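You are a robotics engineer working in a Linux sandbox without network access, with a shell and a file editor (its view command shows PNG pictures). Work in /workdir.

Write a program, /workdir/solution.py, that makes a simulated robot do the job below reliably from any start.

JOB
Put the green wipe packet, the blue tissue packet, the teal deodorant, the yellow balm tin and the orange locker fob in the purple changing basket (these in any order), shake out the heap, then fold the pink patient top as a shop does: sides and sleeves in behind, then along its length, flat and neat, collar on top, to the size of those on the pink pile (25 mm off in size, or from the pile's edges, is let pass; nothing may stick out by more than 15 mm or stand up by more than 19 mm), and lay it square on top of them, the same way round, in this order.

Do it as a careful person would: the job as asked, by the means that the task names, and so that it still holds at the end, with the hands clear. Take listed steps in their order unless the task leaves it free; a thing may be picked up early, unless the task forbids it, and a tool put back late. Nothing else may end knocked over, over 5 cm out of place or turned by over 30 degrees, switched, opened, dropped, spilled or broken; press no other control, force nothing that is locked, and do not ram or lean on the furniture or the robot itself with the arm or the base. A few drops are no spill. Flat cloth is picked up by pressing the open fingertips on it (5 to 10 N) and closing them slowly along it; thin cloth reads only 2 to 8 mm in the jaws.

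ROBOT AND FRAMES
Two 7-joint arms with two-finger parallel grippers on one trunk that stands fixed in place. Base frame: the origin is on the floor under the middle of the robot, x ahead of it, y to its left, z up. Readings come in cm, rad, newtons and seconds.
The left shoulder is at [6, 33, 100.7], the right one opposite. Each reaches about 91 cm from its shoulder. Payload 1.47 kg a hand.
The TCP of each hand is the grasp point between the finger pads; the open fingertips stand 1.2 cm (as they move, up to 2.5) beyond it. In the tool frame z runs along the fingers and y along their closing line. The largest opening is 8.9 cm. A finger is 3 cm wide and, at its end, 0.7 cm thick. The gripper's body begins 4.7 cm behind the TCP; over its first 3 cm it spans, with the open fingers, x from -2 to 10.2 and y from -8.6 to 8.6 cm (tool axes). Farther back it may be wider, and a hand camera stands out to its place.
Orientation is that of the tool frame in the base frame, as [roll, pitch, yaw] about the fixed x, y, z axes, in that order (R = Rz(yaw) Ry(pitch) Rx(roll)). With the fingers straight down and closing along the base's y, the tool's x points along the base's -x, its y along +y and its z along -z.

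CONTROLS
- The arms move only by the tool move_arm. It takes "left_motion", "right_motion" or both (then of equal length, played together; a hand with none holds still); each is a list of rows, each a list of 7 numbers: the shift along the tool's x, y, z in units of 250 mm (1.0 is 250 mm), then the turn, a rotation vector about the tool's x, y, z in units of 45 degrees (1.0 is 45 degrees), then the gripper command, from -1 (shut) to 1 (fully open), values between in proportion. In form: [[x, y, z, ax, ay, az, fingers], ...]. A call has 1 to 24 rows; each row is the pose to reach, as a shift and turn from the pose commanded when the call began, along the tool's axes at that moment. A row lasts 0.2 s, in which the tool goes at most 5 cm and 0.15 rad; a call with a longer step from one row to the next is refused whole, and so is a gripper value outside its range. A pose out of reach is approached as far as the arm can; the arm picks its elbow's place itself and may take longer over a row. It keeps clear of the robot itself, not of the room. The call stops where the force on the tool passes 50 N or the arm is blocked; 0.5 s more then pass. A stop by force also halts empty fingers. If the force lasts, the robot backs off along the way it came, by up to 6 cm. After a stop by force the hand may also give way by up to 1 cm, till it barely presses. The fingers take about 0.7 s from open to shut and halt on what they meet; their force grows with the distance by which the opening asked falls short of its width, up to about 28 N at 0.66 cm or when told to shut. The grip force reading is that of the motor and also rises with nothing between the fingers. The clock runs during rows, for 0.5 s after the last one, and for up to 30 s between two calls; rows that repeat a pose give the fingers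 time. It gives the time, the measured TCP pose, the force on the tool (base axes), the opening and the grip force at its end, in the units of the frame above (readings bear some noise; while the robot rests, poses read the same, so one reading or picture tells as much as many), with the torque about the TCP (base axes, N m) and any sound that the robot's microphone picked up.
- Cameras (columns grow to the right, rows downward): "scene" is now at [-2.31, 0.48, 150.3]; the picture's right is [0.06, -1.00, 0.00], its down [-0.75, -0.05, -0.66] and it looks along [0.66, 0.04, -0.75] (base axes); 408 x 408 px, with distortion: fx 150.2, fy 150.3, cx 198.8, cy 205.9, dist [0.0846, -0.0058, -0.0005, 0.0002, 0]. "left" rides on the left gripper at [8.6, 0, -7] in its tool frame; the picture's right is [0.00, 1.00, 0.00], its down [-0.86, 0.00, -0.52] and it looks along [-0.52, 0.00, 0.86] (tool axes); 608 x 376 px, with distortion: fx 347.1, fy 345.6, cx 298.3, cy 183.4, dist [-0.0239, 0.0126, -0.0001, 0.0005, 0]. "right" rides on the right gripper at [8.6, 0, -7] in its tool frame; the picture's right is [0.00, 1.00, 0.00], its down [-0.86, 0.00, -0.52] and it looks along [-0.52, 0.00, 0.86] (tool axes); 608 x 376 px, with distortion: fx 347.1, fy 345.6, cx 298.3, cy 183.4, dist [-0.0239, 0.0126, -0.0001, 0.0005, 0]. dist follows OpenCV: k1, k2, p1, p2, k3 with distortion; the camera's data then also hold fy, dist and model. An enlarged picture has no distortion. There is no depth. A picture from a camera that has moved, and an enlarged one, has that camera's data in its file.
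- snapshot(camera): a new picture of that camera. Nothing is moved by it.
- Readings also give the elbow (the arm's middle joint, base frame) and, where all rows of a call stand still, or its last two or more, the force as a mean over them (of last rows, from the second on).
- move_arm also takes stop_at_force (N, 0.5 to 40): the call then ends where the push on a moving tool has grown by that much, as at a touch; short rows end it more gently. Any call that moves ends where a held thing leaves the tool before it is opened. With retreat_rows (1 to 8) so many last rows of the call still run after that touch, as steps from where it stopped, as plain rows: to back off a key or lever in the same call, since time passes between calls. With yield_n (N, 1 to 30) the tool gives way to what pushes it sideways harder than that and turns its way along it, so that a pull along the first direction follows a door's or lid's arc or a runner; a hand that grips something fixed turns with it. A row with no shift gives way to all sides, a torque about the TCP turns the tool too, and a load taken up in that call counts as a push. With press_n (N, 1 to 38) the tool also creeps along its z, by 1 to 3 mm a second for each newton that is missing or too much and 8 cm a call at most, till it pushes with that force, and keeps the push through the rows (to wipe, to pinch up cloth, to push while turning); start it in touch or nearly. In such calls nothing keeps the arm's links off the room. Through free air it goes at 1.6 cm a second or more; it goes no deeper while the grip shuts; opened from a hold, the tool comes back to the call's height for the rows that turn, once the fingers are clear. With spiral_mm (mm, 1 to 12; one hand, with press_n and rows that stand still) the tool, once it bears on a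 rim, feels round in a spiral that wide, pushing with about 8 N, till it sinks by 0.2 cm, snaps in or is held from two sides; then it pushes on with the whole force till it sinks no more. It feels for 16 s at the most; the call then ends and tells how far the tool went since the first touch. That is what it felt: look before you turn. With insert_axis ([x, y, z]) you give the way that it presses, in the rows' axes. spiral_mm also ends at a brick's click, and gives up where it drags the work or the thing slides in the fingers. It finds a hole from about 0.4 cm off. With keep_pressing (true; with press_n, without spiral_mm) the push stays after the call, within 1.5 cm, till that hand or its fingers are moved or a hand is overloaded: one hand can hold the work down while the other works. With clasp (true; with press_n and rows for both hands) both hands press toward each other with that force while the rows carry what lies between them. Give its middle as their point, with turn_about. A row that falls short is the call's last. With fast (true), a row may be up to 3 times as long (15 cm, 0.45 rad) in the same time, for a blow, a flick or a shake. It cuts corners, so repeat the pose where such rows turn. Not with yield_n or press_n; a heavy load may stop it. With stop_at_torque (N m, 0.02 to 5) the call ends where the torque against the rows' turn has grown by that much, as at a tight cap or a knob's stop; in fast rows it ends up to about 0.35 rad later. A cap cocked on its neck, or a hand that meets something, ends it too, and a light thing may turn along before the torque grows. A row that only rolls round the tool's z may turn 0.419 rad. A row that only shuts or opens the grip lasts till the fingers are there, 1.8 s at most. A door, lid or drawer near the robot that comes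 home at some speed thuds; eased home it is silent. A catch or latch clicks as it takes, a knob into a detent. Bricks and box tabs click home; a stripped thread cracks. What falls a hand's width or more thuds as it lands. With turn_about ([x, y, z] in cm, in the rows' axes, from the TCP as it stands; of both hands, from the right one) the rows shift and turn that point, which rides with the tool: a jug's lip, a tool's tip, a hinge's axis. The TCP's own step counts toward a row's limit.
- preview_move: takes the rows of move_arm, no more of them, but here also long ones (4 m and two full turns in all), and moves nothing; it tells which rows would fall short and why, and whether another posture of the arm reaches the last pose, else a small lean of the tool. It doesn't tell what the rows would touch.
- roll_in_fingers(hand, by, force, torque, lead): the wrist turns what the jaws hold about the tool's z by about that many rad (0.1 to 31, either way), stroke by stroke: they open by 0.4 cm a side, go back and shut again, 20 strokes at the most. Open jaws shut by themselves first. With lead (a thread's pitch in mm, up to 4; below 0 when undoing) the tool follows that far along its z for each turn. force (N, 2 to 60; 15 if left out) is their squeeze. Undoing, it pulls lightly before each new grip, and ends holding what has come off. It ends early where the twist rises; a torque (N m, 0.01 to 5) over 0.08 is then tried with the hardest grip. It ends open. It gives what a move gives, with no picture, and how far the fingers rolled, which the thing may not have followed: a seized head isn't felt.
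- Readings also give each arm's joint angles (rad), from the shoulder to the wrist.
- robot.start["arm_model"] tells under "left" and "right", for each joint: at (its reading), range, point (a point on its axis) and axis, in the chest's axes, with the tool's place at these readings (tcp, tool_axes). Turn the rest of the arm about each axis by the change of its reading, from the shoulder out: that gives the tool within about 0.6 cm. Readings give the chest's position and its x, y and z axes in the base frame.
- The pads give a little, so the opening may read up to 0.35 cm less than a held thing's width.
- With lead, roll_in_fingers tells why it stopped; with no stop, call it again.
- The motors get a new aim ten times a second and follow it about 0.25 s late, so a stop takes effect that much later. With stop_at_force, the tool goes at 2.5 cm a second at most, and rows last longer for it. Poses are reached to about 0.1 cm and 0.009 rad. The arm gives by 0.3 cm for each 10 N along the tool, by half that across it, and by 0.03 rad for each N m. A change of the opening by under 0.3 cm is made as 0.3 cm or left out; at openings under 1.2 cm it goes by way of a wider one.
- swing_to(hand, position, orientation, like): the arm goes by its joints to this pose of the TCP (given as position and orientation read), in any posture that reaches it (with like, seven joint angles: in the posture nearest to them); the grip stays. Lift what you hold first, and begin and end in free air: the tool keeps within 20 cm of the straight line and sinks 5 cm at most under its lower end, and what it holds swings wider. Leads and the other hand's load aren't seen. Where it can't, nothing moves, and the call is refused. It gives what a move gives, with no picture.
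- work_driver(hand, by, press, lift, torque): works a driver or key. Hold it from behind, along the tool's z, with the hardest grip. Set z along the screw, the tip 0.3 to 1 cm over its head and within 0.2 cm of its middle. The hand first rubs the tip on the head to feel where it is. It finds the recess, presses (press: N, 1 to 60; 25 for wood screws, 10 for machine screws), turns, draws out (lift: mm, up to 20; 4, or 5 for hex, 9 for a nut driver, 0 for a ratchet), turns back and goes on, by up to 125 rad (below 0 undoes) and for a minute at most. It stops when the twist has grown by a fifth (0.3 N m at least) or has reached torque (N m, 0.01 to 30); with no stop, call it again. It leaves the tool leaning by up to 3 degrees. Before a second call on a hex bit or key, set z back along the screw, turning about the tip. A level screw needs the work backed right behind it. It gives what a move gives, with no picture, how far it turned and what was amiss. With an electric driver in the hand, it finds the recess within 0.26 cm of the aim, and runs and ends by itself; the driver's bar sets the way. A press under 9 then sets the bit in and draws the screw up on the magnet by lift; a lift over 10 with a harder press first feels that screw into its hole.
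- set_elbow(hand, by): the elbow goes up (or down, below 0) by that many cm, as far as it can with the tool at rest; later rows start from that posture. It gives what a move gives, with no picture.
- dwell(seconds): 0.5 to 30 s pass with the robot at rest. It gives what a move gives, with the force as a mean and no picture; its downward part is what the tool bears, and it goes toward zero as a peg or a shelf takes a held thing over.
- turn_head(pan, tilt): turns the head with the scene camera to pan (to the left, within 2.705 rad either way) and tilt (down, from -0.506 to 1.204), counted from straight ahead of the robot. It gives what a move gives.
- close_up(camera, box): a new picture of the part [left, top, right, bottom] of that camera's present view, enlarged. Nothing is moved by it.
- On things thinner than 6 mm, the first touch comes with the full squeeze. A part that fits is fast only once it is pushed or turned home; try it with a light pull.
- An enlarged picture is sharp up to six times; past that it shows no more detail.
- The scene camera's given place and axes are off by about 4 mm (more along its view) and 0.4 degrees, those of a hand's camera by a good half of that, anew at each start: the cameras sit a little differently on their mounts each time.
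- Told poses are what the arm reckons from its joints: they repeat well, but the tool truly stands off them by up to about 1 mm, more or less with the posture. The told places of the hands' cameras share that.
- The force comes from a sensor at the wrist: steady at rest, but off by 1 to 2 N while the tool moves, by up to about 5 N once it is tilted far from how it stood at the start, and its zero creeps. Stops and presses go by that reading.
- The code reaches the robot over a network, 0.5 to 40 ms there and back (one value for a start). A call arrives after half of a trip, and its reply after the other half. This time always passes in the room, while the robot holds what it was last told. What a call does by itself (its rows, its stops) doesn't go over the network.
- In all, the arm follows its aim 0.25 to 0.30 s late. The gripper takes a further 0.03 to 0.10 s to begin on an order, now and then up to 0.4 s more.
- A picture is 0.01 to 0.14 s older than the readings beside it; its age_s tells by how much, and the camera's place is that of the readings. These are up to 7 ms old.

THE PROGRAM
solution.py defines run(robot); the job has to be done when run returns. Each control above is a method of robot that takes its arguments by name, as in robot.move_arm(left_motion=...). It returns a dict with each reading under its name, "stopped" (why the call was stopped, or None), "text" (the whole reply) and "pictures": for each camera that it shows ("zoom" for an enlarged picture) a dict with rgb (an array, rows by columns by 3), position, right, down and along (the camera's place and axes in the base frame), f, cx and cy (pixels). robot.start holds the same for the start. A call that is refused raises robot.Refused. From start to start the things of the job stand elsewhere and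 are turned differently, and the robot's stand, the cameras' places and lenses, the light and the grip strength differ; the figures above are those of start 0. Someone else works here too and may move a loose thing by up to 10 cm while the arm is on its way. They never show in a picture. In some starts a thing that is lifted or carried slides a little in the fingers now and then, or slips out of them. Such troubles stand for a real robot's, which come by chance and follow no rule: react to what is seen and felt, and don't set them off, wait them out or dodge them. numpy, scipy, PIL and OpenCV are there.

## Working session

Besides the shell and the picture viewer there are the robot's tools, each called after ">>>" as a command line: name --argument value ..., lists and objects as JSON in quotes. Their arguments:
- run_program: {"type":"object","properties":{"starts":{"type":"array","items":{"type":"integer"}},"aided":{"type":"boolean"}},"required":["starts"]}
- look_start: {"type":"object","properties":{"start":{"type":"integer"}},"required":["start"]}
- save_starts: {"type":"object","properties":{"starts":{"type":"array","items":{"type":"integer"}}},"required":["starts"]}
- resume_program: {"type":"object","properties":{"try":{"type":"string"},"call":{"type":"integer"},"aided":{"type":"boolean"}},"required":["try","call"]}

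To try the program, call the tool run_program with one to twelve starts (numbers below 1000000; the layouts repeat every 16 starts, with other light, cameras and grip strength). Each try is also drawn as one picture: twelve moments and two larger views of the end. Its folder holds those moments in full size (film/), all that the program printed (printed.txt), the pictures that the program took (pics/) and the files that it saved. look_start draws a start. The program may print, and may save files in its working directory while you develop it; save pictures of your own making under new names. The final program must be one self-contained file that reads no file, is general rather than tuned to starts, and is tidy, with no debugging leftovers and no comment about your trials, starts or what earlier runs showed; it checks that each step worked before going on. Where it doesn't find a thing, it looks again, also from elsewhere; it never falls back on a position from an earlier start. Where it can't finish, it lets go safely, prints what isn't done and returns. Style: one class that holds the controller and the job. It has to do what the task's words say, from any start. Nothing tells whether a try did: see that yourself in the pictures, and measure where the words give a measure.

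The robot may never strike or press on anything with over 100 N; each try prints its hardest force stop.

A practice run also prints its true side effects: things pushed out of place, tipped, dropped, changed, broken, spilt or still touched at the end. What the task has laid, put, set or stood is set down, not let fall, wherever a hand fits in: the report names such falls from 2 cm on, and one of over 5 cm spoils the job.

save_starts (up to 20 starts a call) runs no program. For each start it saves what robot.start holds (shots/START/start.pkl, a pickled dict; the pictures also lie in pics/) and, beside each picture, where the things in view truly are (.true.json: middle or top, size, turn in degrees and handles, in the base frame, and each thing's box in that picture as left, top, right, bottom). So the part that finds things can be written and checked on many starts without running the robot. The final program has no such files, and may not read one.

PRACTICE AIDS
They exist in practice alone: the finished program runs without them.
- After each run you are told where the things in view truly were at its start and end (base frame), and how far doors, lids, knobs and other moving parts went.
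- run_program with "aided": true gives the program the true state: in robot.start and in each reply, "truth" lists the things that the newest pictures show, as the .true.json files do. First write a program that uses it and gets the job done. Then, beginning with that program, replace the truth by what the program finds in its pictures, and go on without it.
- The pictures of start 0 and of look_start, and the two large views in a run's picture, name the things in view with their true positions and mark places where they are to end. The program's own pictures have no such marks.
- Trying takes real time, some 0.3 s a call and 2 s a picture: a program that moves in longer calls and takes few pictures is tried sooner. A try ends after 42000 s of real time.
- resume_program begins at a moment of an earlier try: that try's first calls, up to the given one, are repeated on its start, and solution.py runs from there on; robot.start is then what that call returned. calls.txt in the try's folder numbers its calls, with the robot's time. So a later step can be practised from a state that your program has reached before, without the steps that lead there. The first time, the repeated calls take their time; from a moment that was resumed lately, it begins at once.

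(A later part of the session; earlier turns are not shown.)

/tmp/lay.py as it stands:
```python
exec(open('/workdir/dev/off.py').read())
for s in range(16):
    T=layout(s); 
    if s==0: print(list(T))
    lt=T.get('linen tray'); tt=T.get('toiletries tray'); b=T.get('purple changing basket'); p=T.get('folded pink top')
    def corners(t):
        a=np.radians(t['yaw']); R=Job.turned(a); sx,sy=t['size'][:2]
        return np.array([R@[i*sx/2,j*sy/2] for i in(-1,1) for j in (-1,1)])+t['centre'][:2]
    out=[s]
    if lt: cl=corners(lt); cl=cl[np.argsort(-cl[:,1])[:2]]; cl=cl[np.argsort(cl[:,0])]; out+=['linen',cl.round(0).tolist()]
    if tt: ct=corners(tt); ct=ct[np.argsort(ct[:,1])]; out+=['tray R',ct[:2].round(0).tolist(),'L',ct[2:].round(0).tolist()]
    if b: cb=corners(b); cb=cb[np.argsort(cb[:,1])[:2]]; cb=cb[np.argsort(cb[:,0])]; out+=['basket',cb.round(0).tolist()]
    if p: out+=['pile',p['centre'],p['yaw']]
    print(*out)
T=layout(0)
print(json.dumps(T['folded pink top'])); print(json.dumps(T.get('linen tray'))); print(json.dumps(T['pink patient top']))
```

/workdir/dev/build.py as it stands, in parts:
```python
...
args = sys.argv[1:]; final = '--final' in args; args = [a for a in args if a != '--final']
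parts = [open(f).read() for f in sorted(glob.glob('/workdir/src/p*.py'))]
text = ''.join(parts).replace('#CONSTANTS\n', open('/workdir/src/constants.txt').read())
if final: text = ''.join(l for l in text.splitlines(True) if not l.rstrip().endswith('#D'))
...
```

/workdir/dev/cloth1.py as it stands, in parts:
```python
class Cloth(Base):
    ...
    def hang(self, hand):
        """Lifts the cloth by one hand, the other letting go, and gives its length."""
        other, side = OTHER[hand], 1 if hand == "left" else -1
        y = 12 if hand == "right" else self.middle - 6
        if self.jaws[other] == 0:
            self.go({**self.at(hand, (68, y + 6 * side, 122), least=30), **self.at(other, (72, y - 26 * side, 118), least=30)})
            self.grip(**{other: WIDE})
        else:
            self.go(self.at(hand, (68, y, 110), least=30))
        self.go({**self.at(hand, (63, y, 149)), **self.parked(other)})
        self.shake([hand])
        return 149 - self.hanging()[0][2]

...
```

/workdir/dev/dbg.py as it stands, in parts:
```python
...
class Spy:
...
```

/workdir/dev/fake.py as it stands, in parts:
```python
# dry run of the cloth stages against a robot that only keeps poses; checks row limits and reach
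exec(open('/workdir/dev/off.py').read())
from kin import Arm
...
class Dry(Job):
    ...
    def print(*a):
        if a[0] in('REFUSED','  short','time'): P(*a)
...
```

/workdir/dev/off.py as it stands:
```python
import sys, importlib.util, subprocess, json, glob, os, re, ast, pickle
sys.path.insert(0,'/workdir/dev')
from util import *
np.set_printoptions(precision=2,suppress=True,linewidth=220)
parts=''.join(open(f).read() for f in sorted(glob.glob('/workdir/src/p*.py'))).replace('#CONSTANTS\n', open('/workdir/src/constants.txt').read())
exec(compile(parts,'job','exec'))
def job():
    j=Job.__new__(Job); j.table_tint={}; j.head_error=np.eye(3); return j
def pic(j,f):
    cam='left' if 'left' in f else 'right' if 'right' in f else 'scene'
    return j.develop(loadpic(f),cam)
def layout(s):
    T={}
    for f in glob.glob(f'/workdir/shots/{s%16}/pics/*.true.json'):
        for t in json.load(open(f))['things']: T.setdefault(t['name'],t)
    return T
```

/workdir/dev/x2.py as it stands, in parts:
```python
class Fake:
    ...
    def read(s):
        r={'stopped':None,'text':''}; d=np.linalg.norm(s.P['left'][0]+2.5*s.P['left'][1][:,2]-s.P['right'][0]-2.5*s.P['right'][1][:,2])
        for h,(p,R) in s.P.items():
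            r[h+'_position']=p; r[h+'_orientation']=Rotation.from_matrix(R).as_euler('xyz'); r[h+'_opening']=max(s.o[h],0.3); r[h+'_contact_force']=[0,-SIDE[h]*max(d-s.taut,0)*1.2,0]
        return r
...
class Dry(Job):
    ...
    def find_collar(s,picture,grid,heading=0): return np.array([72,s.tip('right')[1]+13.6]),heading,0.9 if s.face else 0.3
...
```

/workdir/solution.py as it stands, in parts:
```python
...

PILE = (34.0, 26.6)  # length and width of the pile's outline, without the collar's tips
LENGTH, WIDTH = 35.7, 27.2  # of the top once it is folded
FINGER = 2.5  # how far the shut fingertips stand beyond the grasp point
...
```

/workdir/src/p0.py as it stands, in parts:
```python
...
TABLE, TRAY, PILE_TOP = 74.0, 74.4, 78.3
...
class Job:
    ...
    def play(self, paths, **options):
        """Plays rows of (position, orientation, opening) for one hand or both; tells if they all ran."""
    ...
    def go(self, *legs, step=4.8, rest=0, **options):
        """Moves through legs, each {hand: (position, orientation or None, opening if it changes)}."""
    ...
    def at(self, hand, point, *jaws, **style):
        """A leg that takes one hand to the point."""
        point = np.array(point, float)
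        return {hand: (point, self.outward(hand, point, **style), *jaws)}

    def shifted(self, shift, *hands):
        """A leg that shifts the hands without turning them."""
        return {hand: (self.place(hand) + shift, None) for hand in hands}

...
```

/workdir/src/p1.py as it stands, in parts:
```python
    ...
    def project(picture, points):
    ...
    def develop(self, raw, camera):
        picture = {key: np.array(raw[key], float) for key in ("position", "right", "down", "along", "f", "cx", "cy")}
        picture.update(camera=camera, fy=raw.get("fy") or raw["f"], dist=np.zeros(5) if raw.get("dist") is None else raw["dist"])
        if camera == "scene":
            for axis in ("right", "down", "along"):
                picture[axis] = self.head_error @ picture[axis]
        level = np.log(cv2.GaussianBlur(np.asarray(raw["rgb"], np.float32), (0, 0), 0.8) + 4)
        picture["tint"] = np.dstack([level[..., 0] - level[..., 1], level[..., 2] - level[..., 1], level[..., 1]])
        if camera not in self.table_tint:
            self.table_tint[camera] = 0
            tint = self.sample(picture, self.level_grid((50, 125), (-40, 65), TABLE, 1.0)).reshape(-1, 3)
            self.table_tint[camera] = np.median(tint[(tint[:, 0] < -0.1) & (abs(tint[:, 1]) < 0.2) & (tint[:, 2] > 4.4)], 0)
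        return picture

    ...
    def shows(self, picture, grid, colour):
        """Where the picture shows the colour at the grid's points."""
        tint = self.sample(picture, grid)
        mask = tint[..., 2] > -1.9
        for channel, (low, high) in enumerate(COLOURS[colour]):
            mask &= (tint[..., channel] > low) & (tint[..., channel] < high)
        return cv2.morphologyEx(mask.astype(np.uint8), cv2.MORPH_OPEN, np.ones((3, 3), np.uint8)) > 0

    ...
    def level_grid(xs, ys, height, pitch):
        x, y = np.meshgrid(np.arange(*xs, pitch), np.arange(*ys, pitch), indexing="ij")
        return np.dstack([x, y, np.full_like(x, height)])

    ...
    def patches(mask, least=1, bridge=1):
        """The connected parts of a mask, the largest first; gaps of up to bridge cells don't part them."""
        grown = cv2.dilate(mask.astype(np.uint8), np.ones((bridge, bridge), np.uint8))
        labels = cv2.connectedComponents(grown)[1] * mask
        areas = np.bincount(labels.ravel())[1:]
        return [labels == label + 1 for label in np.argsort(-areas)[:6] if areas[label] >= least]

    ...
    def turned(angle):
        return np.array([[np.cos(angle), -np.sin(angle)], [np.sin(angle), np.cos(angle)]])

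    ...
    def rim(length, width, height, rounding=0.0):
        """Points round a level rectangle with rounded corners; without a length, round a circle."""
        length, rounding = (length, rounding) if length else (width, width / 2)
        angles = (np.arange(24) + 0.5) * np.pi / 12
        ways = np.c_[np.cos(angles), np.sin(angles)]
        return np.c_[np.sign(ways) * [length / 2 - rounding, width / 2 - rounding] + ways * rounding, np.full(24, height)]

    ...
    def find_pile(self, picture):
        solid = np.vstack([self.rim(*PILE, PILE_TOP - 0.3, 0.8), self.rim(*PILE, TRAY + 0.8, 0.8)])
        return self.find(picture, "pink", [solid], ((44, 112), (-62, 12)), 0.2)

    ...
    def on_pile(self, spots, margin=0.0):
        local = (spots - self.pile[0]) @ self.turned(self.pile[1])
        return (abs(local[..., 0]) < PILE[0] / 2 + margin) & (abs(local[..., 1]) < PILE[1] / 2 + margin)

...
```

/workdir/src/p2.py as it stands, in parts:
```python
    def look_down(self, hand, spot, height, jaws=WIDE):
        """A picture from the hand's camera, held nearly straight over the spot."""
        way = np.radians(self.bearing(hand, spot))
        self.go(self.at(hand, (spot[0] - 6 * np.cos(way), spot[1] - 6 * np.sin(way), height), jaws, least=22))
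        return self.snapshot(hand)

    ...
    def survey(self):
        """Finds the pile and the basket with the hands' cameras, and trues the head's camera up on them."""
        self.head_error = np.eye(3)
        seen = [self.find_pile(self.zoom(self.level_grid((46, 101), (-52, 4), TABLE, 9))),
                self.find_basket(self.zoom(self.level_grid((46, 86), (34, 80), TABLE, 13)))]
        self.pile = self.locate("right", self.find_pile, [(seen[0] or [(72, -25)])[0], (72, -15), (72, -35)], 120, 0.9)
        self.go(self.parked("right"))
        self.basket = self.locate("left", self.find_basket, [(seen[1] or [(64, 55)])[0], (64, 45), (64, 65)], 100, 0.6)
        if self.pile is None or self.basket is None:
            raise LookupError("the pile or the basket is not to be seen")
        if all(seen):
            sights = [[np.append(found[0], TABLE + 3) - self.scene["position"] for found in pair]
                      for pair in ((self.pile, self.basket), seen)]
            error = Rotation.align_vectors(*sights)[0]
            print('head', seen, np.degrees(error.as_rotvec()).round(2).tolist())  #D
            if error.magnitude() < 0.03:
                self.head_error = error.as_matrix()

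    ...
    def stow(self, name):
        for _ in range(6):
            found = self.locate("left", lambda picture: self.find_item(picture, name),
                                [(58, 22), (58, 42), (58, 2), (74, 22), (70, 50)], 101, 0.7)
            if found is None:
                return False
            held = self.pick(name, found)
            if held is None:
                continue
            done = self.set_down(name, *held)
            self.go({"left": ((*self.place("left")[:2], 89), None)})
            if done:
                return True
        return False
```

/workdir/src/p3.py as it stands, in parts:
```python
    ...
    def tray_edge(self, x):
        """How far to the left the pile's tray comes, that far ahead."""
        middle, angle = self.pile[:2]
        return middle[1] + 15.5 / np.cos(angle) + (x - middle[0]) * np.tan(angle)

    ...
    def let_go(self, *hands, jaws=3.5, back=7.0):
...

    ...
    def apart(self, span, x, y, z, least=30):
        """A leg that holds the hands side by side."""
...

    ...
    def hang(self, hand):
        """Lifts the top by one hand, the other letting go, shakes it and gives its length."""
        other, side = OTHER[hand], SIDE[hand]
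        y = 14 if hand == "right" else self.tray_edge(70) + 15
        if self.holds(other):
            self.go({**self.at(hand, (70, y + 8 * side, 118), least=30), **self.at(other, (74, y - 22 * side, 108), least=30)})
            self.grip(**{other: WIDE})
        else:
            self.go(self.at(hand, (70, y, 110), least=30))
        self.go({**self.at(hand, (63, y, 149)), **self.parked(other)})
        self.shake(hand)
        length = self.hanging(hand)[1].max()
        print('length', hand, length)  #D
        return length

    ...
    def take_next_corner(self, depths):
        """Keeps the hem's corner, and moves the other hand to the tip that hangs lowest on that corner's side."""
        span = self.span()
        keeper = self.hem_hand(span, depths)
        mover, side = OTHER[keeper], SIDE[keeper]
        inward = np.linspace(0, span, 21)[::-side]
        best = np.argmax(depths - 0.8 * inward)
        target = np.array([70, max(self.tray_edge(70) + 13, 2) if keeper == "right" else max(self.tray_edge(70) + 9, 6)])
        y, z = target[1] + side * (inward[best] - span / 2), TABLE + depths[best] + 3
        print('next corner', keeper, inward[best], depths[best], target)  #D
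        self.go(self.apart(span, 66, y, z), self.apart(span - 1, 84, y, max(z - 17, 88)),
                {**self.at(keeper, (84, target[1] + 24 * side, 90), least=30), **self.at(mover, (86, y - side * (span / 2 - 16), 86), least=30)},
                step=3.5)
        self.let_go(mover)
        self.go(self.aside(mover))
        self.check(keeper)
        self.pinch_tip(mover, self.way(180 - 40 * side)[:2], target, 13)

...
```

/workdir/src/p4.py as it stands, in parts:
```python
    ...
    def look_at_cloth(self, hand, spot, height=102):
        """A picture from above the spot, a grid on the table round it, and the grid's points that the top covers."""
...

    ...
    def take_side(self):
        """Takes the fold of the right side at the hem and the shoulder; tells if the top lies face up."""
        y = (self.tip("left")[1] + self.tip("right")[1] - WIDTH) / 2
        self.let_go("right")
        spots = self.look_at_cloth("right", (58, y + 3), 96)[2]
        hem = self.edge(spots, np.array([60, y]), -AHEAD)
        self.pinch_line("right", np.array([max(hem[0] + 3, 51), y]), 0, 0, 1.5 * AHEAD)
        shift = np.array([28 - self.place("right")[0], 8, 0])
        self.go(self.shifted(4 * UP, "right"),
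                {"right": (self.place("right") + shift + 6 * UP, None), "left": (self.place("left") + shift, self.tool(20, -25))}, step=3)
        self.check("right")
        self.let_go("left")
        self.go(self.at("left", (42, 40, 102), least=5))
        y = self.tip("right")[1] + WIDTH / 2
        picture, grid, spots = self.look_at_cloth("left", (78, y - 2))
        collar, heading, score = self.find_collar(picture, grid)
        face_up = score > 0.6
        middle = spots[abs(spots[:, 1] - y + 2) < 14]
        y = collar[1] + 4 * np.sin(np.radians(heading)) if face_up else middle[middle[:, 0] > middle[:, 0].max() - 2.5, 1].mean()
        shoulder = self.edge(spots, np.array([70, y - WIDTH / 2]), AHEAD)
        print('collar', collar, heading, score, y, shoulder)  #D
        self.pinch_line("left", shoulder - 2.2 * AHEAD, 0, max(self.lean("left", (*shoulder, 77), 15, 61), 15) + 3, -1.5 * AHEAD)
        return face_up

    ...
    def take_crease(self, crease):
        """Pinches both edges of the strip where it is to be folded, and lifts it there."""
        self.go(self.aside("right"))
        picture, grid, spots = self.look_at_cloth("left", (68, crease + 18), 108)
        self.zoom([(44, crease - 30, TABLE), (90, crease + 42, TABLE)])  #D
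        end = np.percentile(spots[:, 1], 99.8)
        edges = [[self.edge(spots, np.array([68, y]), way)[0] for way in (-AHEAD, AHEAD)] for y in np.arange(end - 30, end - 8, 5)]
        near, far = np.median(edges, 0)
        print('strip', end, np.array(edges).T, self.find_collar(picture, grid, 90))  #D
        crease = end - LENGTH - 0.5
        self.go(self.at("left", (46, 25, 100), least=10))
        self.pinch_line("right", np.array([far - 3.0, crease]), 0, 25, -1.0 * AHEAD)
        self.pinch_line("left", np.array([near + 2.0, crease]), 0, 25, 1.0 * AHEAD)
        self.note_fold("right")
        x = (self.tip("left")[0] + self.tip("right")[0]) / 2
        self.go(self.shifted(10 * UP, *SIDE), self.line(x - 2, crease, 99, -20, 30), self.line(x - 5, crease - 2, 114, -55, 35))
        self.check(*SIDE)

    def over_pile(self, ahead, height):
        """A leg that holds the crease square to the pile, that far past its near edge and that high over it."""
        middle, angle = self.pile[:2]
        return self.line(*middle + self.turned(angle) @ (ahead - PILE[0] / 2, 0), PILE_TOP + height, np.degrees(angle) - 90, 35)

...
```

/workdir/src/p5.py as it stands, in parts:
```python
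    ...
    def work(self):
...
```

View /tmp/a.png

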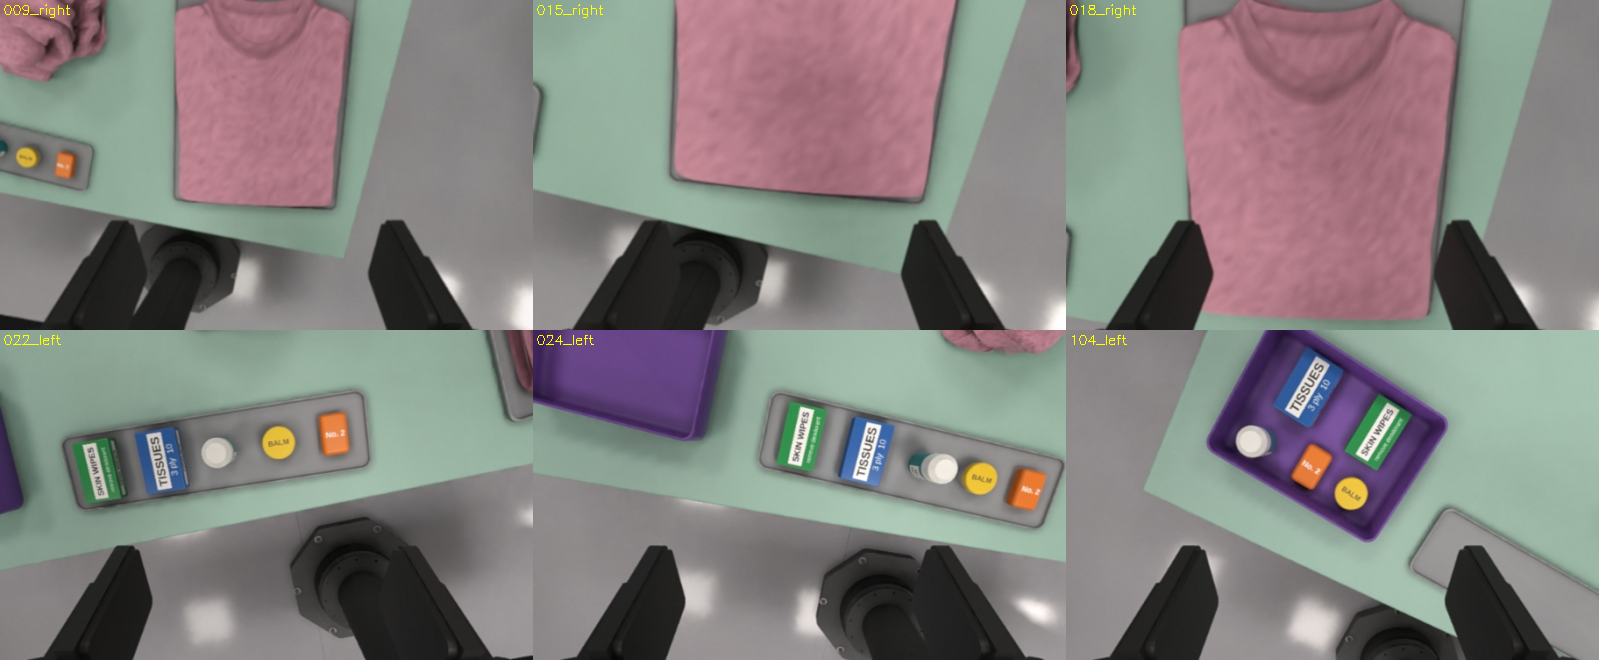

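```bash
cd /workdir; cat > /tmp/pm.py <<'E'
exec(open('/workdir/dev/off.py').read())
ims=[]
for s,c,a in ((14,(74.4,-18.3),9),(5,(75.0,-28.3),-3)):
    j=job(); R=j.turned(np.radians(a))
    for f in sorted(glob.glob(f'/workdir/runs/015_start{s}/pics/0[01][1-9]_right.png')):
        p=pic(j,f); u,v=np.meshgrid(np.arange(24,-24,-0.1),np.arange(18,-18,-0.1),indexing='ij')
        g=np.dstack([np.dstack([u,v])@R.T+c,u*0+77.8]); m=j.patches(j.shows(p,g,'pink'))[0]
        print(s,f[-13:],p['position'],'u',[(u[:,k][m[:,k]].min().round(1),u[:,k][m[:,k]].max().round(1)) for k in (60,105,180,255,300)],'v',[(v[k][m[k]].min().round(1),v[k][m[k]].max().round(1)) for k in (110,240,380) if m[k].any()])
        uv=j.project(p,g).astype(np.float32); ims.append(cv2.remap(cv2.imread(f),uv,None,cv2.INTER_LINEAR))
        gg=j.level_grid((c[0]-22,c[0]+24),(c[1]-20,c[1]+20),78.0,0.2); col=j.find_collar(p,gg); print('   collar',(col[0]-c)@R,col[1:])
cv2.imwrite('/tmp/a.png',np.hstack(ims[:4]))
E
python3 /tmp/pm.py | sed 's/np.float64//g; s/np.float32//g'
```

```text
14 009_right.png [ 72.88 -19.29 129.76] u [((-17.7), (14.6)), ((-18.0), (15.7)), ((-18.1), (15.8)), ((-18.1), (16.3)), ((-17.9), (14.8))] v [((-14.2), (14.0)), ((-13.6), (13.8)), ((-13.6), (13.4))]
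   collar [7.62 0.82] ((6.0), (0.977778))
14 015_right.png [ 64.63 -18.68 109.68] u [((-17.8), (0.2)), ((-18.2), (0.6)), ((-18.3), (1.2)), ((-18.2), (1.9)), ((-17.8), (2.3))] v [((-13.6), (13.7)), ((-13.6), (13.4))]
   collar [-11.53   6.48] ((15.0), (0.30706796))
14 018_right.png [ 80.59 -18.57 109.7 ] u [((-17.3), (14.6)), ((-17.6), (16.7)), ((-17.7), (15.9)), ((-17.6), (17.0)), ((-17.4), (14.8))] v [((-13.9), (13.9)), ((-13.5), (13.6)), ((-13.6), (11.9))]
   collar [7.82 0.79] ((6.0), (0.980099))
5 009_right.png [ 73.37 -27.17 129.53] u [((-17.3), (14.4)), ((-17.7), (15.1)), ((-17.9), (15.9)), ((-18.0), (17.2)), ((-17.9), (14.9))] v [((-14.8), (13.3)), ((-14.0), (13.2)), ((-13.8), (13.1))]
   collar [7.81 0.01] ((-6.0), (0.978278))
5 016_right.png [ 65.55 -28.89 109.66] u [((-17.3), (-0.1)), ((-17.8), (0.4)), ((-18.1), (1.3)), ((-18.1), (2.3)), ((-17.9), (2.9))] v [((-13.9), (11.2)), ((-13.7), (13.2))]
   collar [-18.09  -6.36] ((3.0), (0.34569532))
5 018_right.png [ 81.47 -28.85 109.8 ] u [((-6.5), (14.9)), ((-17.2), (16.7)), ((-17.4), (16.2)), ((-17.5), (17.5)), ((-17.4), (15.1))] v [((-14.5), (13.5)), ((-13.9), (13.4)), ((-13.7), (10.4))]
   collar [8.   0.22] ((-6.0), (0.97759944))
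```

```bash
cd /workdir; python3 - <<'E'
def sub(p,*pairs):
    p='/workdir/src/'+p; t=open(p).read()
    for a,b in pairs:
        assert a in t,(p,a); t=t.replace(a,b)
    open(p,'w').write(t)
sub('constants.txt',("PILE = (34.0, 26.6)  # length and width of the pile's outline, without the collar's tips\nLENGTH, WIDTH = 35.7, 27.2  # of the top once it is folded","LENGTH, WIDTH = 36.0, 27.6  # of a folded top"))
sub('p1.py',("""        solid = np.vstack([self.rim(*PILE, PILE_TOP - 0.3, 0.8), self.rim(*PILE, TRAY + 0.8, 0.8)])
""","""        solid = np.vstack([self.rim(LENGTH - 3.2, WIDTH, height, 0.8) - (1.4, 0, 0) for height in (PILE_TOP - 0.4, TRAY + 1)]
                          + [(LENGTH / 2 - 0.3, side * 7.5, PILE_TOP - 0.4) for side in (-1, 1)])
"""),("PILE[0] / 2","LENGTH / 2"),("PILE[1] / 2","WIDTH / 2"))
sub('p2.py',("least=22","least=27"),("spot[0] - 6 * np.cos(way), spot[1] - 6 * np.sin(way)","spot[0] - 5 * np.cos(way), spot[1] - 5 * np.sin(way)"),
 ("[(58, 22), (58, 42), (58, 2), (74, 22), (70, 50)]","[(65, 24), (58, 42), (58, 2), (74, 22), (70, 50)]"))
sub('p3.py',("y = 14 if hand","y = 12 if hand"),
("""        target = np.array([70, max(self.tray_edge(70) + 13, 2) if keeper == "right" else max(self.tray_edge(70) + 9, 6)])
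        y, z = target[1] + side * (inward[best] - span / 2), TABLE + depths[best] + 3
""","""        target = np.array([70, self.tray_edge(70) + 13 if keeper == "right" else max(self.tray_edge(70) + 9, 6)])
        y, z = target[1] + side * inward[best], TABLE + depths[best] + 3
"""),
("""        self.go(self.apart(span, 66, y, z), self.apart(span - 1, 84, y, max(z - 17, 88)),
                {**self.at(keeper, (84, target[1] + 24 * side, 90), least=30), **self.at(mover, (86, y - side * (span / 2 - 16), 86), least=30)},
                step=3.5)
""","""        stations = [((64, y, z), (74, y - side * (span - 1.5), z + 2)),
                    ((82, y, max(z - 17, 89)), (86, y - side * (span - 3), max(z - 14, 92))),
                    ((84, target[1] + 24 * side, 90), (87, y - side * (span - 18), 86))]
        self.go(*[{**self.at(keeper, kept, least=30), **self.at(mover, moved, least=30)} for kept, moved in stations], step=3.5)
"""))
sub('p4.py',("PILE[0] / 2","LENGTH / 2"),
("""        self.let_go("right")
        spots = self.look_at_cloth("right", (58, y + 3), 96)[2]
""","""        self.let_go("right")
        self.go(self.shifted((0, -4, -2), "left"))
        spots = self.look_at_cloth("right", (58, y + 3), 96)[2]
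"""),("crease = end - LENGTH - 0.5","crease = end - LENGTH - 0.3"))
E
cat > dev/x3.py <<'E'
class Late(Exception): pass
def run(robot):
    robot = Spy(robot); j = Job(robot); play = j.play
    def limited(paths, **kw):
        if robot.t > 520: raise Late()
        return play(paths, **kw)
    j.play = limited
    for name in ('hang', 'hand_over', 'hold_up', 'take_next_corner', 'lay_out', 'take_side', 'turn_side', 'turn_over', 'fold_sides', 'take_crease', 'lay_on_pile'):
        def wrap(f, name=name):
            def g(*a):
                print('==', name, 'after call', robot.n, 't', robot.t, 'STATE', repr(dict(pile=(j.pile[0].tolist(), float(j.pile[1])), basket=(j.basket[0].tolist(), float(j.basket[1])), jaws=j.jaws, fold={h: float(v) for h, v in j.fold.items()}, head=Rotation.from_matrix(j.head_error).as_rotvec().tolist())))
                return f(*a)
            return g
        setattr(j, name, wrap(getattr(j, name)))
    try: j.work()
    except Late: print('LATE')
E
(cd dev; python3 fake.py); python3 /tmp/lay.py >/dev/null 2>&1; python3 - <<'E'
exec(open('/workdir/dev/off.py').read())
for s,c in ((14,(74.4,-18.3,9)),(5,(75.0,-28.3,-3))):
    j=job(); j.scene=pic(j,f'/workdir/runs/015_start{s}/pics/005_scene.png')
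    for f in ('006_zoom','009_right'): r=j.find_pile(pic(j,f'/workdir/runs/015_start{s}/pics/{f}.png')); print(c,f,r[0],np.degrees(r[1]).round(1),r[2].round(2))
E
python3 dev/build.py dbg.py x3.py
```

```text
(72, -30, -3) False
time 231.69999999999985
(74, -18, 9) True
time 201.1999999999999
(74, -29, -10) True
time 200.59999999999997
(75, -23, 12) False
time 230.6999999999999
(74.4, -18.3, 9) 006_zoom [ 74.54 -18.88] 8.9 0.54
(74.4, -18.3, 9) 009_right [ 74.26 -18.39] 8.9 0.56
(75.0, -28.3, -3) 006_zoom [ 75.04 -27.3 ] -3.3 0.64
(75.0, -28.3, -3) 009_right [ 74.96 -28.79] -4.2 0.58
853 lines
```

```bash
cd /workdir; wc -l src/* dev/*.py solution.py; cat src/constants.txt; cat src/p0.py
```

```text
     9 src/constants.txt
   168 src/p0.py
   158 src/p1.py
    96 src/p2.py
   196 src/p3.py
   165 src/p4.py
    18 src/p5.py
   224 dev/base.py
     9 dev/build.py
    40 dev/chain.py
   109 dev/cloth1.py
    30 dev/col.py
    26 dev/dbg.py
    19 dev/e1.py
    22 dev/e2.py
    18 dev/e3.py
    43 dev/e4.py
    20 dev/e5.py
    37 dev/e6.py
    56 dev/fake.py
    37 dev/kin.py
    10 dev/lay.py
    61 dev/lib0.py
    10 dev/mont.py
    16 dev/off.py
    22 dev/optfling.py
    25 dev/optfling2.py
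    24 dev/optswing.py
    34 dev/util.py
    32 dev/x1.py
    69 dev/x2.py
    16 dev/x3.py
   853 solution.py
  2672 total

LENGTH, WIDTH = 36.0, 27.6  # of a folded top
FINGER = 2.5  # how far the shut fingertips stand beyond the grasp point
AHEAD, LEFT = np.array([1.0, 0.0]), np.array([0.0, 1.0])
# Rows of (x, z) that throw the top out ahead by its hem, and of (distance past the pile's near edge, height over
# the pile) that swing it out over the pile once it is folded.
FLING = [(62, 142), (74, 143), (62, 142), (53, 141), (52, 141), (53, 143), (65, 138), (76, 132), (75, 143), (80, 134),
         (83, 121), (81, 108), (72, 98), (63, 87)]
SWING = [(2, 38), (1, 38), (-11, 38), (-13, 37), (-2, 37), (10, 35), (16, 36), (15, 23), (14, 10)]
"""Tidies five toiletries into a basket, shakes out a top, folds it and lays it on its pile.

Lengths are in cm, in the robot's base frame.
"""
import cv2
import numpy as np
from scipy.optimize import least_squares
from scipy.spatial.transform import Rotation

TABLE, TRAY, PILE_TOP = 74.0, 74.4, 78.3
UP = np.array([0.0, 0.0, 1.0])
SIDE = {"left": 1, "right": -1}
OTHER = {"left": "right", "right": "left"}
SHOULDER = {"left": np.array([6.0, 33.0, 100.7]), "right": np.array([6.0, -33.0, 100.7])}
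WRIST = np.array([7.6, 0.0, 24.7])  # from the wrist to the grasp point, in the axes of an unrolled tool
PARK = {"left": (42, 58, 108), "right": (42, -52, 108)}
ELBOW_UP = [0, -0.3, 0, 2.2, 0, 0.8, 0]
WIDE = 8.9

# Colours: ranges of log(red / green) and log(blue / green), counted from those of the table.
COLOURS = {
    "teal": ((-3, -0.17), (-0.05, 0.33)),
    "green": ((-3, -0.15), (-3, -0.15)),
    "blue": ((-3, 0.1), (0.27, 3)),
    "yellow": ((0.1, 0.48), (-3, -0.35)),
    "orange": ((0.52, 3), (-3, -0.17)),
    "purple": ((0.25, 3), (0.48, 3)),
    "pink": ((0.33, 3), (-0.05, 0.42)),
}

# Name: its place in the basket, and the ways it can lie. Each gives the length (0 for an upright cylinder), width,
# foot and top of the coloured part, and the height at which to grip.
ITEMS = {
    "teal deodorant": ((-4.0, 5.8), [(0, 3.0, 0, 1.9, 5.1), (3.8, 3.0, 0.8, 2.2, 2.85)]),
    "green wipe packet": ((2.9, -4.4), [(7.0, 4.2, 0, 2.0, 2.75), (7.0, 2.0, 0, 4.2, 3.5)]),
    "blue tissue packet": ((2.9, 4.4), [(6.9, 4.45, 0, 2.2, 2.75), (6.9, 2.2, 0, 4.5, 3.5)]),
    "yellow balm tin": ((-4.0, -5.4), [(0, 3.6, 1.3, 2.2, 2.85)]),
    "orange locker fob": ((-4.0, -0.2), [(4.4, 2.95, 0.3, 1.4, 2.85), (4.4, 1.6, 0.3, 2.8, 3.0)]),
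}
#CONSTANTS


class Job:
    def __init__(self, robot):
        self.robot = robot
        self.reply = robot.start
        self.aim = {hand: self.pose(hand) for hand in SIDE}
        self.jaws = {hand: WIDE for hand in SIDE}
        self.table_tint = {}
        self.head_error = np.eye(3)
        self.scene = self.pile = self.basket = None
        self.fold = {}

    # ---- Moving

    def pose(self, hand):
        turn = Rotation.from_euler("xyz", self.reply[hand + "_orientation"]).as_matrix()
        return np.array(self.reply[hand + "_position"], float), turn

    def place(self, hand):
        return self.aim[hand][0]

    def opening(self, hand):
        return self.reply[hand + "_opening"]

    def force(self, hand):
        return np.array(self.reply[hand + "_contact_force"], float)

    @staticmethod
    def way(heading):
        return np.array([np.cos(np.radians(heading)), np.sin(np.radians(heading)), 0.0])

    @staticmethod
    def tool(heading, lean):
        """Fingers down, leaning toward the heading and closing across it (degrees)."""
        return Rotation.from_euler("ZYZ", [heading, 180 - lean, 180], degrees=True).as_matrix()

    @staticmethod
    def bearing(hand, point):
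        x, y = np.asarray(point[:2]) - SHOULDER[hand][:2]
        return np.degrees(np.arctan2(y, x))

    @staticmethod
    def lean(hand, point, least=0.0, limit=62.0):
        """How far the tool must lean away from its shoulder for the wrist to stay within the limit."""
        leans = np.radians(np.arange(least, 111))
        offset = np.asarray(point, float) - SHOULDER[hand]
        spans = np.hypot(np.hypot(*offset[:2]) - WRIST[0] * np.cos(leans) - WRIST[2] * np.sin(leans),
                         offset[2] - WRIST[0] * np.sin(leans) + WRIST[2] * np.cos(leans))
        return np.degrees(leans[np.argmin(np.maximum(spans, limit))])

    def outward(self, hand, point, least=0.0, limit=62.0, ridge=None):
        """The tool leaning just enough to reach the point; with ridge, its pads lie along that compass direction."""
        turn = self.tool(self.bearing(hand, point), self.lean(hand, point, least, limit))
        if ridge is None:
            return turn
        across = np.cross(turn[:, 2], self.way(ridge))
        across /= np.linalg.norm(across)
        return np.c_[np.cross(across, turn[:, 2]), across, turn[:, 2]]

    def play(self, paths, **options):
        """Plays rows of (position, orientation, opening) for one hand or both; tells if they all ran."""
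        count = max(map(len, paths.values()))
        paths = {hand: rows + rows[-1:] * (count - len(rows)) for hand, rows in paths.items()}
        for first in range(0, count, 24):
            motions = {}
            for hand, rows in paths.items():
                origin, axes = self.aim[hand]
                motions[hand + "_motion"] = [
                    [*axes.T @ (point - origin) / 25, *Rotation.from_matrix(axes.T @ turn).as_rotvec() / (np.pi / 4),
                     float(np.clip(2 * jaws / WIDE - 1, -1, 1))] for point, turn, jaws in rows[first:first + 24]]
            self.reply = self.robot.move_arm(**motions, **options)
            there = not self.reply["stopped"]
            for hand, rows in paths.items():
                point, turn, self.jaws[hand] = rows[first:first + 24][-1]
                got = self.pose(hand)
                miss = max(np.linalg.norm(got[0] - point), 15 * Rotation.from_matrix(turn.T @ got[1]).magnitude())
                self.aim[hand] = got if self.reply["stopped"] or "press_n" in options else (point, turn)
                if miss > 1.5:
                    self.aim[hand], there = got, False
            if not there:
                return False
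        return True

    def go(self, *legs, step=4.8, rest=0, **options):
        """Moves through legs, each {hand: (position, orientation or None, opening if it changes)}."""
        hands = {hand for leg in legs for hand in leg}
        paths = {hand: [(*self.aim[hand], self.jaws[hand])] for hand in hands}
        for leg in legs:
            moves = {}
            for hand in hands:
                start, axes, jaws = paths[hand][-1]
                point, turn, jaws = (*leg.get(hand, (start, None)), jaws)[:3]
                swing = np.zeros(3) if turn is None else Rotation.from_matrix(axes.T @ turn).as_rotvec()
                moves[hand] = start, np.array(point, float) - start, axes, swing, jaws
            need = max(max(np.linalg.norm(m[1]) / step, np.linalg.norm(m[3]) * 33 / max(step, 4.8)) for m in moves.values())
            count = max(1, int(np.ceil(need)))
            for hand, (start, shift, axes, swing, jaws) in moves.items():
                paths[hand] += [(start + shift * part, axes @ Rotation.from_rotvec(swing * part).as_matrix(), jaws)
                                for part in np.arange(1, count + 1) / count]
        if step > 4.9:
            options["fast"] = True
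        return self.play({hand: rows[1:] + rows[-1:] * rest for hand, rows in paths.items()}, **options)

    def at(self, hand, point, *jaws, **style):
        """A leg that takes one hand to the point."""
        point = np.array(point, float)
        return {hand: (point, self.outward(hand, point, **style), *jaws)}

    def shifted(self, shift, *hands):
        """A leg that shifts the hands without turning them."""
        return {hand: (self.place(hand) + shift, None) for hand in hands}

    def parked(self, hand):
        return self.at(hand, PARK[hand], WIDE, least=20)

    def grip(self, **openings):
        return self.play({hand: [(*self.aim[hand], jaws)] for hand, jaws in openings.items()})

    def get_ready(self):
        for hand in SIDE:
            point, turn, _ = self.parked(hand)[hand]
            angles = Rotation.from_matrix(turn).as_euler("xyz")
            self.reply = self.robot.swing_to(hand=hand, position=point.tolist(), orientation=angles.tolist(), like=ELBOW_UP)
            self.aim[hand] = self.pose(hand)
        self.reply = self.robot.turn_head(pan=0.15, tilt=0.6)
        self.scene = self.snapshot("scene")
```

```bash
cd /workdir; cat src/p1.py
```

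```text
    # ---- Seeing

    @staticmethod
    def project(picture, points):
        offset = np.asarray(points, float) - picture["position"]
        depth = np.maximum(offset @ picture["along"], 1e-3)
        x, y = np.clip(offset @ picture["right"] / depth, -3, 3), np.clip(offset @ picture["down"] / depth, -3, 3)
        k1, k2, p1, p2, k3 = picture["dist"]
        r2 = np.minimum(x * x + y * y, 5)
        scale = 1 + k1 * r2 + k2 * r2 ** 2 + k3 * r2 ** 3
        x, y = x * scale + 2 * p1 * x * y + p2 * (r2 + 2 * x * x), y * scale + p1 * (r2 + 2 * y * y) + 2 * p2 * x * y
        return np.stack([picture["f"] * x + picture["cx"], picture["fy"] * y + picture["cy"]], -1)

    @staticmethod
    def shadow(picture, points, height):
        """Where the lines of sight through the points meet the given height."""
        offset = np.asarray(points, float) - picture["position"]
        return (picture["position"] + offset * (height - picture["position"][2]) / np.minimum(offset[..., 2:], -1e-3))[..., :2]

    def develop(self, raw, camera):
        picture = {key: np.array(raw[key], float) for key in ("position", "right", "down", "along", "f", "cx", "cy")}
        picture.update(camera=camera, fy=raw.get("fy") or raw["f"], dist=np.zeros(5) if raw.get("dist") is None else raw["dist"])
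        if camera == "scene":
            for axis in ("right", "down", "along"):
                picture[axis] = self.head_error @ picture[axis]
        level = np.log(cv2.GaussianBlur(np.asarray(raw["rgb"], np.float32), (0, 0), 0.8) + 4)
        picture["tint"] = np.dstack([level[..., 0] - level[..., 1], level[..., 2] - level[..., 1], level[..., 1]])
        if camera not in self.table_tint:
            self.table_tint[camera] = 0
            tint = self.sample(picture, self.level_grid((50, 125), (-40, 65), TABLE, 1.0)).reshape(-1, 3)
            self.table_tint[camera] = np.median(tint[(tint[:, 0] < -0.1) & (abs(tint[:, 1]) < 0.2) & (tint[:, 2] > 4.4)], 0)
        return picture

    def snapshot(self, camera):
        return self.develop(self.robot.snapshot(camera=camera)["pictures"][camera], camera)

    def zoom(self, points):
        """An enlarged picture from the head that takes in the points."""
        pixels = self.project(self.scene, np.reshape(points, (-1, 3)))
        size = self.scene["tint"].shape[0]
        half = min(np.ptp(pixels, axis=0).max() / 2 + 2, size / 2)
        middle = np.clip((pixels.min(0) + pixels.max(0)) / 2, half, size - half)
        box = [int(value) for value in (*middle - half, *middle + half)]
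        return self.develop(self.robot.close_up(camera="scene", box=box)["pictures"]["zoom"], "scene")

    def sample(self, picture, points):
        """Redness, blueness and brightness at the points, each counted from the table's own."""
        pixels = self.project(picture, points).astype(np.float32)
        tint = cv2.remap(picture["tint"], pixels, None, cv2.INTER_LINEAR, borderValue=(np.nan,) * 3)
        return tint - self.table_tint[picture["camera"]]

    def shows(self, picture, grid, colour):
        """Where the picture shows the colour at the grid's points."""
        tint = self.sample(picture, grid)
        mask = tint[..., 2] > -1.9
        for channel, (low, high) in enumerate(COLOURS[colour]):
            mask &= (tint[..., channel] > low) & (tint[..., channel] < high)
        return cv2.morphologyEx(mask.astype(np.uint8), cv2.MORPH_OPEN, np.ones((3, 3), np.uint8)) > 0

    @staticmethod
    def level_grid(xs, ys, height, pitch):
        x, y = np.meshgrid(np.arange(*xs, pitch), np.arange(*ys, pitch), indexing="ij")
        return np.dstack([x, y, np.full_like(x, height)])

    @staticmethod
    def patches(mask, least=1, bridge=1):
        """The connected parts of a mask, the largest first; gaps of up to bridge cells don't part them."""
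        grown = cv2.dilate(mask.astype(np.uint8), np.ones((bridge, bridge), np.uint8))
        labels = cv2.connectedComponents(grown)[1] * mask
        areas = np.bincount(labels.ravel())[1:]
        return [labels == label + 1 for label in np.argsort(-areas)[:6] if areas[label] >= least]

    @staticmethod
    def turned(angle):
        return np.array([[np.cos(angle), -np.sin(angle)], [np.sin(angle), np.cos(angle)]])

    @staticmethod
    def rim(length, width, height, rounding=0.0):
        """Points round a level rectangle with rounded corners; without a length, round a circle."""
        length, rounding = (length, rounding) if length else (width, width / 2)
        angles = (np.arange(24) + 0.5) * np.pi / 12
        ways = np.c_[np.cos(angles), np.sin(angles)]
        return np.c_[np.sign(ways) * [length / 2 - rounding, width / 2 - rounding] + ways * rounding, np.full(24, height)]

    def fit_solid(self, picture, spots, solid):
        """The place, turn and misfit of a solid whose outline, cast on the table, goes round the spots."""
        angles = np.arange(72) * np.pi / 36
        ways = np.array([np.cos(angles), np.sin(angles)])
        hull = cv2.convexHull(spots[:, :2].astype(np.float32))[:, 0]
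        seen = (hull @ ways).max(0)

        def misfit(pose):
            points = np.c_[solid[:, :2] @ self.turned(pose[2]).T + pose[:2], solid[:, 2]]
            return (self.shadow(picture, points, TABLE) @ ways).max(0) - seen

        fits = [least_squares(misfit, [*hull.mean(0), angle], loss="soft_l1", f_scale=0.15, max_nfev=25) for angle in (-0.7, 0.02, 0.7, 1.5)]
        best = min(fits, key=lambda fit: fit.cost)
        return best.x[:2], (best.x[2] + np.pi / 2) % np.pi - np.pi / 2, np.abs(best.fun).mean()

    def find(self, picture, colour, solids, region, pitch):
        """The best match in the region for one of the solids: (place, turn, misfit, which solid), or None."""
        grid = self.level_grid(*region, TABLE, pitch)
        least = min(np.prod(np.ptp(solid[:, :2], axis=0)) for solid in solids) / 6 / pitch ** 2
        fits = [(*self.fit_solid(picture, grid[patch], solid), which)
                for patch in self.patches(self.shows(picture, grid, colour), least, bridge=7)[:3]
                for which, solid in enumerate(solids)]
        return min(fits, key=lambda fit: fit[2] * (1 + fit[3]), default=None)

    def find_basket(self, picture):
        solid = np.vstack([self.rim(15, 20, TABLE + 5, 1.0), self.rim(13.4, 18.4, TABLE, 1.0)])
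        return self.find(picture, "purple", [solid], ((44, 105), (20, 92)), 0.2)

    def find_pile(self, picture):
        solid = np.vstack([self.rim(LENGTH - 3.2, WIDTH, height, 0.8) - (1.4, 0, 0) for height in (PILE_TOP - 0.4, TRAY + 1)]
                          + [(LENGTH / 2 - 0.3, side * 7.5, PILE_TOP - 0.4) for side in (-1, 1)])
        return self.find(picture, "pink", [solid], ((44, 112), (-62, 12)), 0.2)

    def find_item(self, picture, name):
        solids = [np.vstack([self.rim(length, width, TRAY + height, 0.2) for height in (foot, top)])
                  for length, width, foot, top, _ in ITEMS[name][1]]
        if "deodorant" in name:  # upright, its cap hides the half that is turned away
            solids[0] = solids[0][solids[0][:, 0] > 0]
        return self.find(picture, name.split()[0], solids, ((45, 100), (-20, 80)), 0.15)

    def on_pile(self, spots, margin=0.0):
        local = (spots - self.pile[0]) @ self.turned(self.pile[1])
        return (abs(local[..., 0]) < LENGTH / 2 + margin) & (abs(local[..., 1]) < WIDTH / 2 + margin)

    def cloth(self, picture, grid):
        """Where the picture shows the top at the grid's points, leaving out what lines up with the pile."""
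        mask = self.shows(picture, grid, "pink")
        for height in (TRAY + 0.5, PILE_TOP):
            mask &= ~self.on_pile(self.shadow(picture, grid, height), 2.0)
        found = self.patches(mask, 200)
        if not found:
            raise RuntimeError("the top is not where it should be")
        return found[0]

    def find_collar(self, picture, grid, heading=0.0):
        """The lowest point of the front neckline's seam, the way to the shoulders, and how plainly the seam shows."""
        pitch = grid[1, 0, 0] - grid[0, 0, 0]
        inside = cv2.erode(self.shows(picture, grid, "pink").astype(np.float32), np.ones((3, 3)))
        light = np.nan_to_num(self.sample(picture, grid)[..., 2]) * inside
        near, wide = (cv2.GaussianBlur(light, (0, 0), blur / pitch) / (cv2.GaussianBlur(inside, (0, 0), blur / pitch) + 1e-3)
                      for blur in (0.2, 0.8))
        dark = cv2.GaussianBlur(np.clip(wide - near, -0.03, 0.03) * inside, (0, 0), 0.2 / pitch) / 0.03
        across = np.linspace(-7.4, 7.4, 61)
        half, best = int(11 / pitch), (None, None, -1.0)
        for angle in heading + np.arange(-18, 19, 3):
            for depth in (0.8, 0.9, 1.0, 1.1):
                arc = np.c_[depth * (0.075 * across ** 2 + 0.0004 * across ** 4), across] @ self.turned(np.radians(angle)).T
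                kernel = np.zeros((2 * half + 1,) * 2, np.float32)
                np.add.at(kernel, tuple((np.round(arc / pitch).astype(int) + half).T), 1 / len(arc))
                score = cv2.filter2D(dark, -1, kernel, borderType=cv2.BORDER_CONSTANT)
                if score.max() > best[2]:
                    best = grid[np.unravel_index(score.argmax(), score.shape)][:2], angle, score.max()
        return best
```

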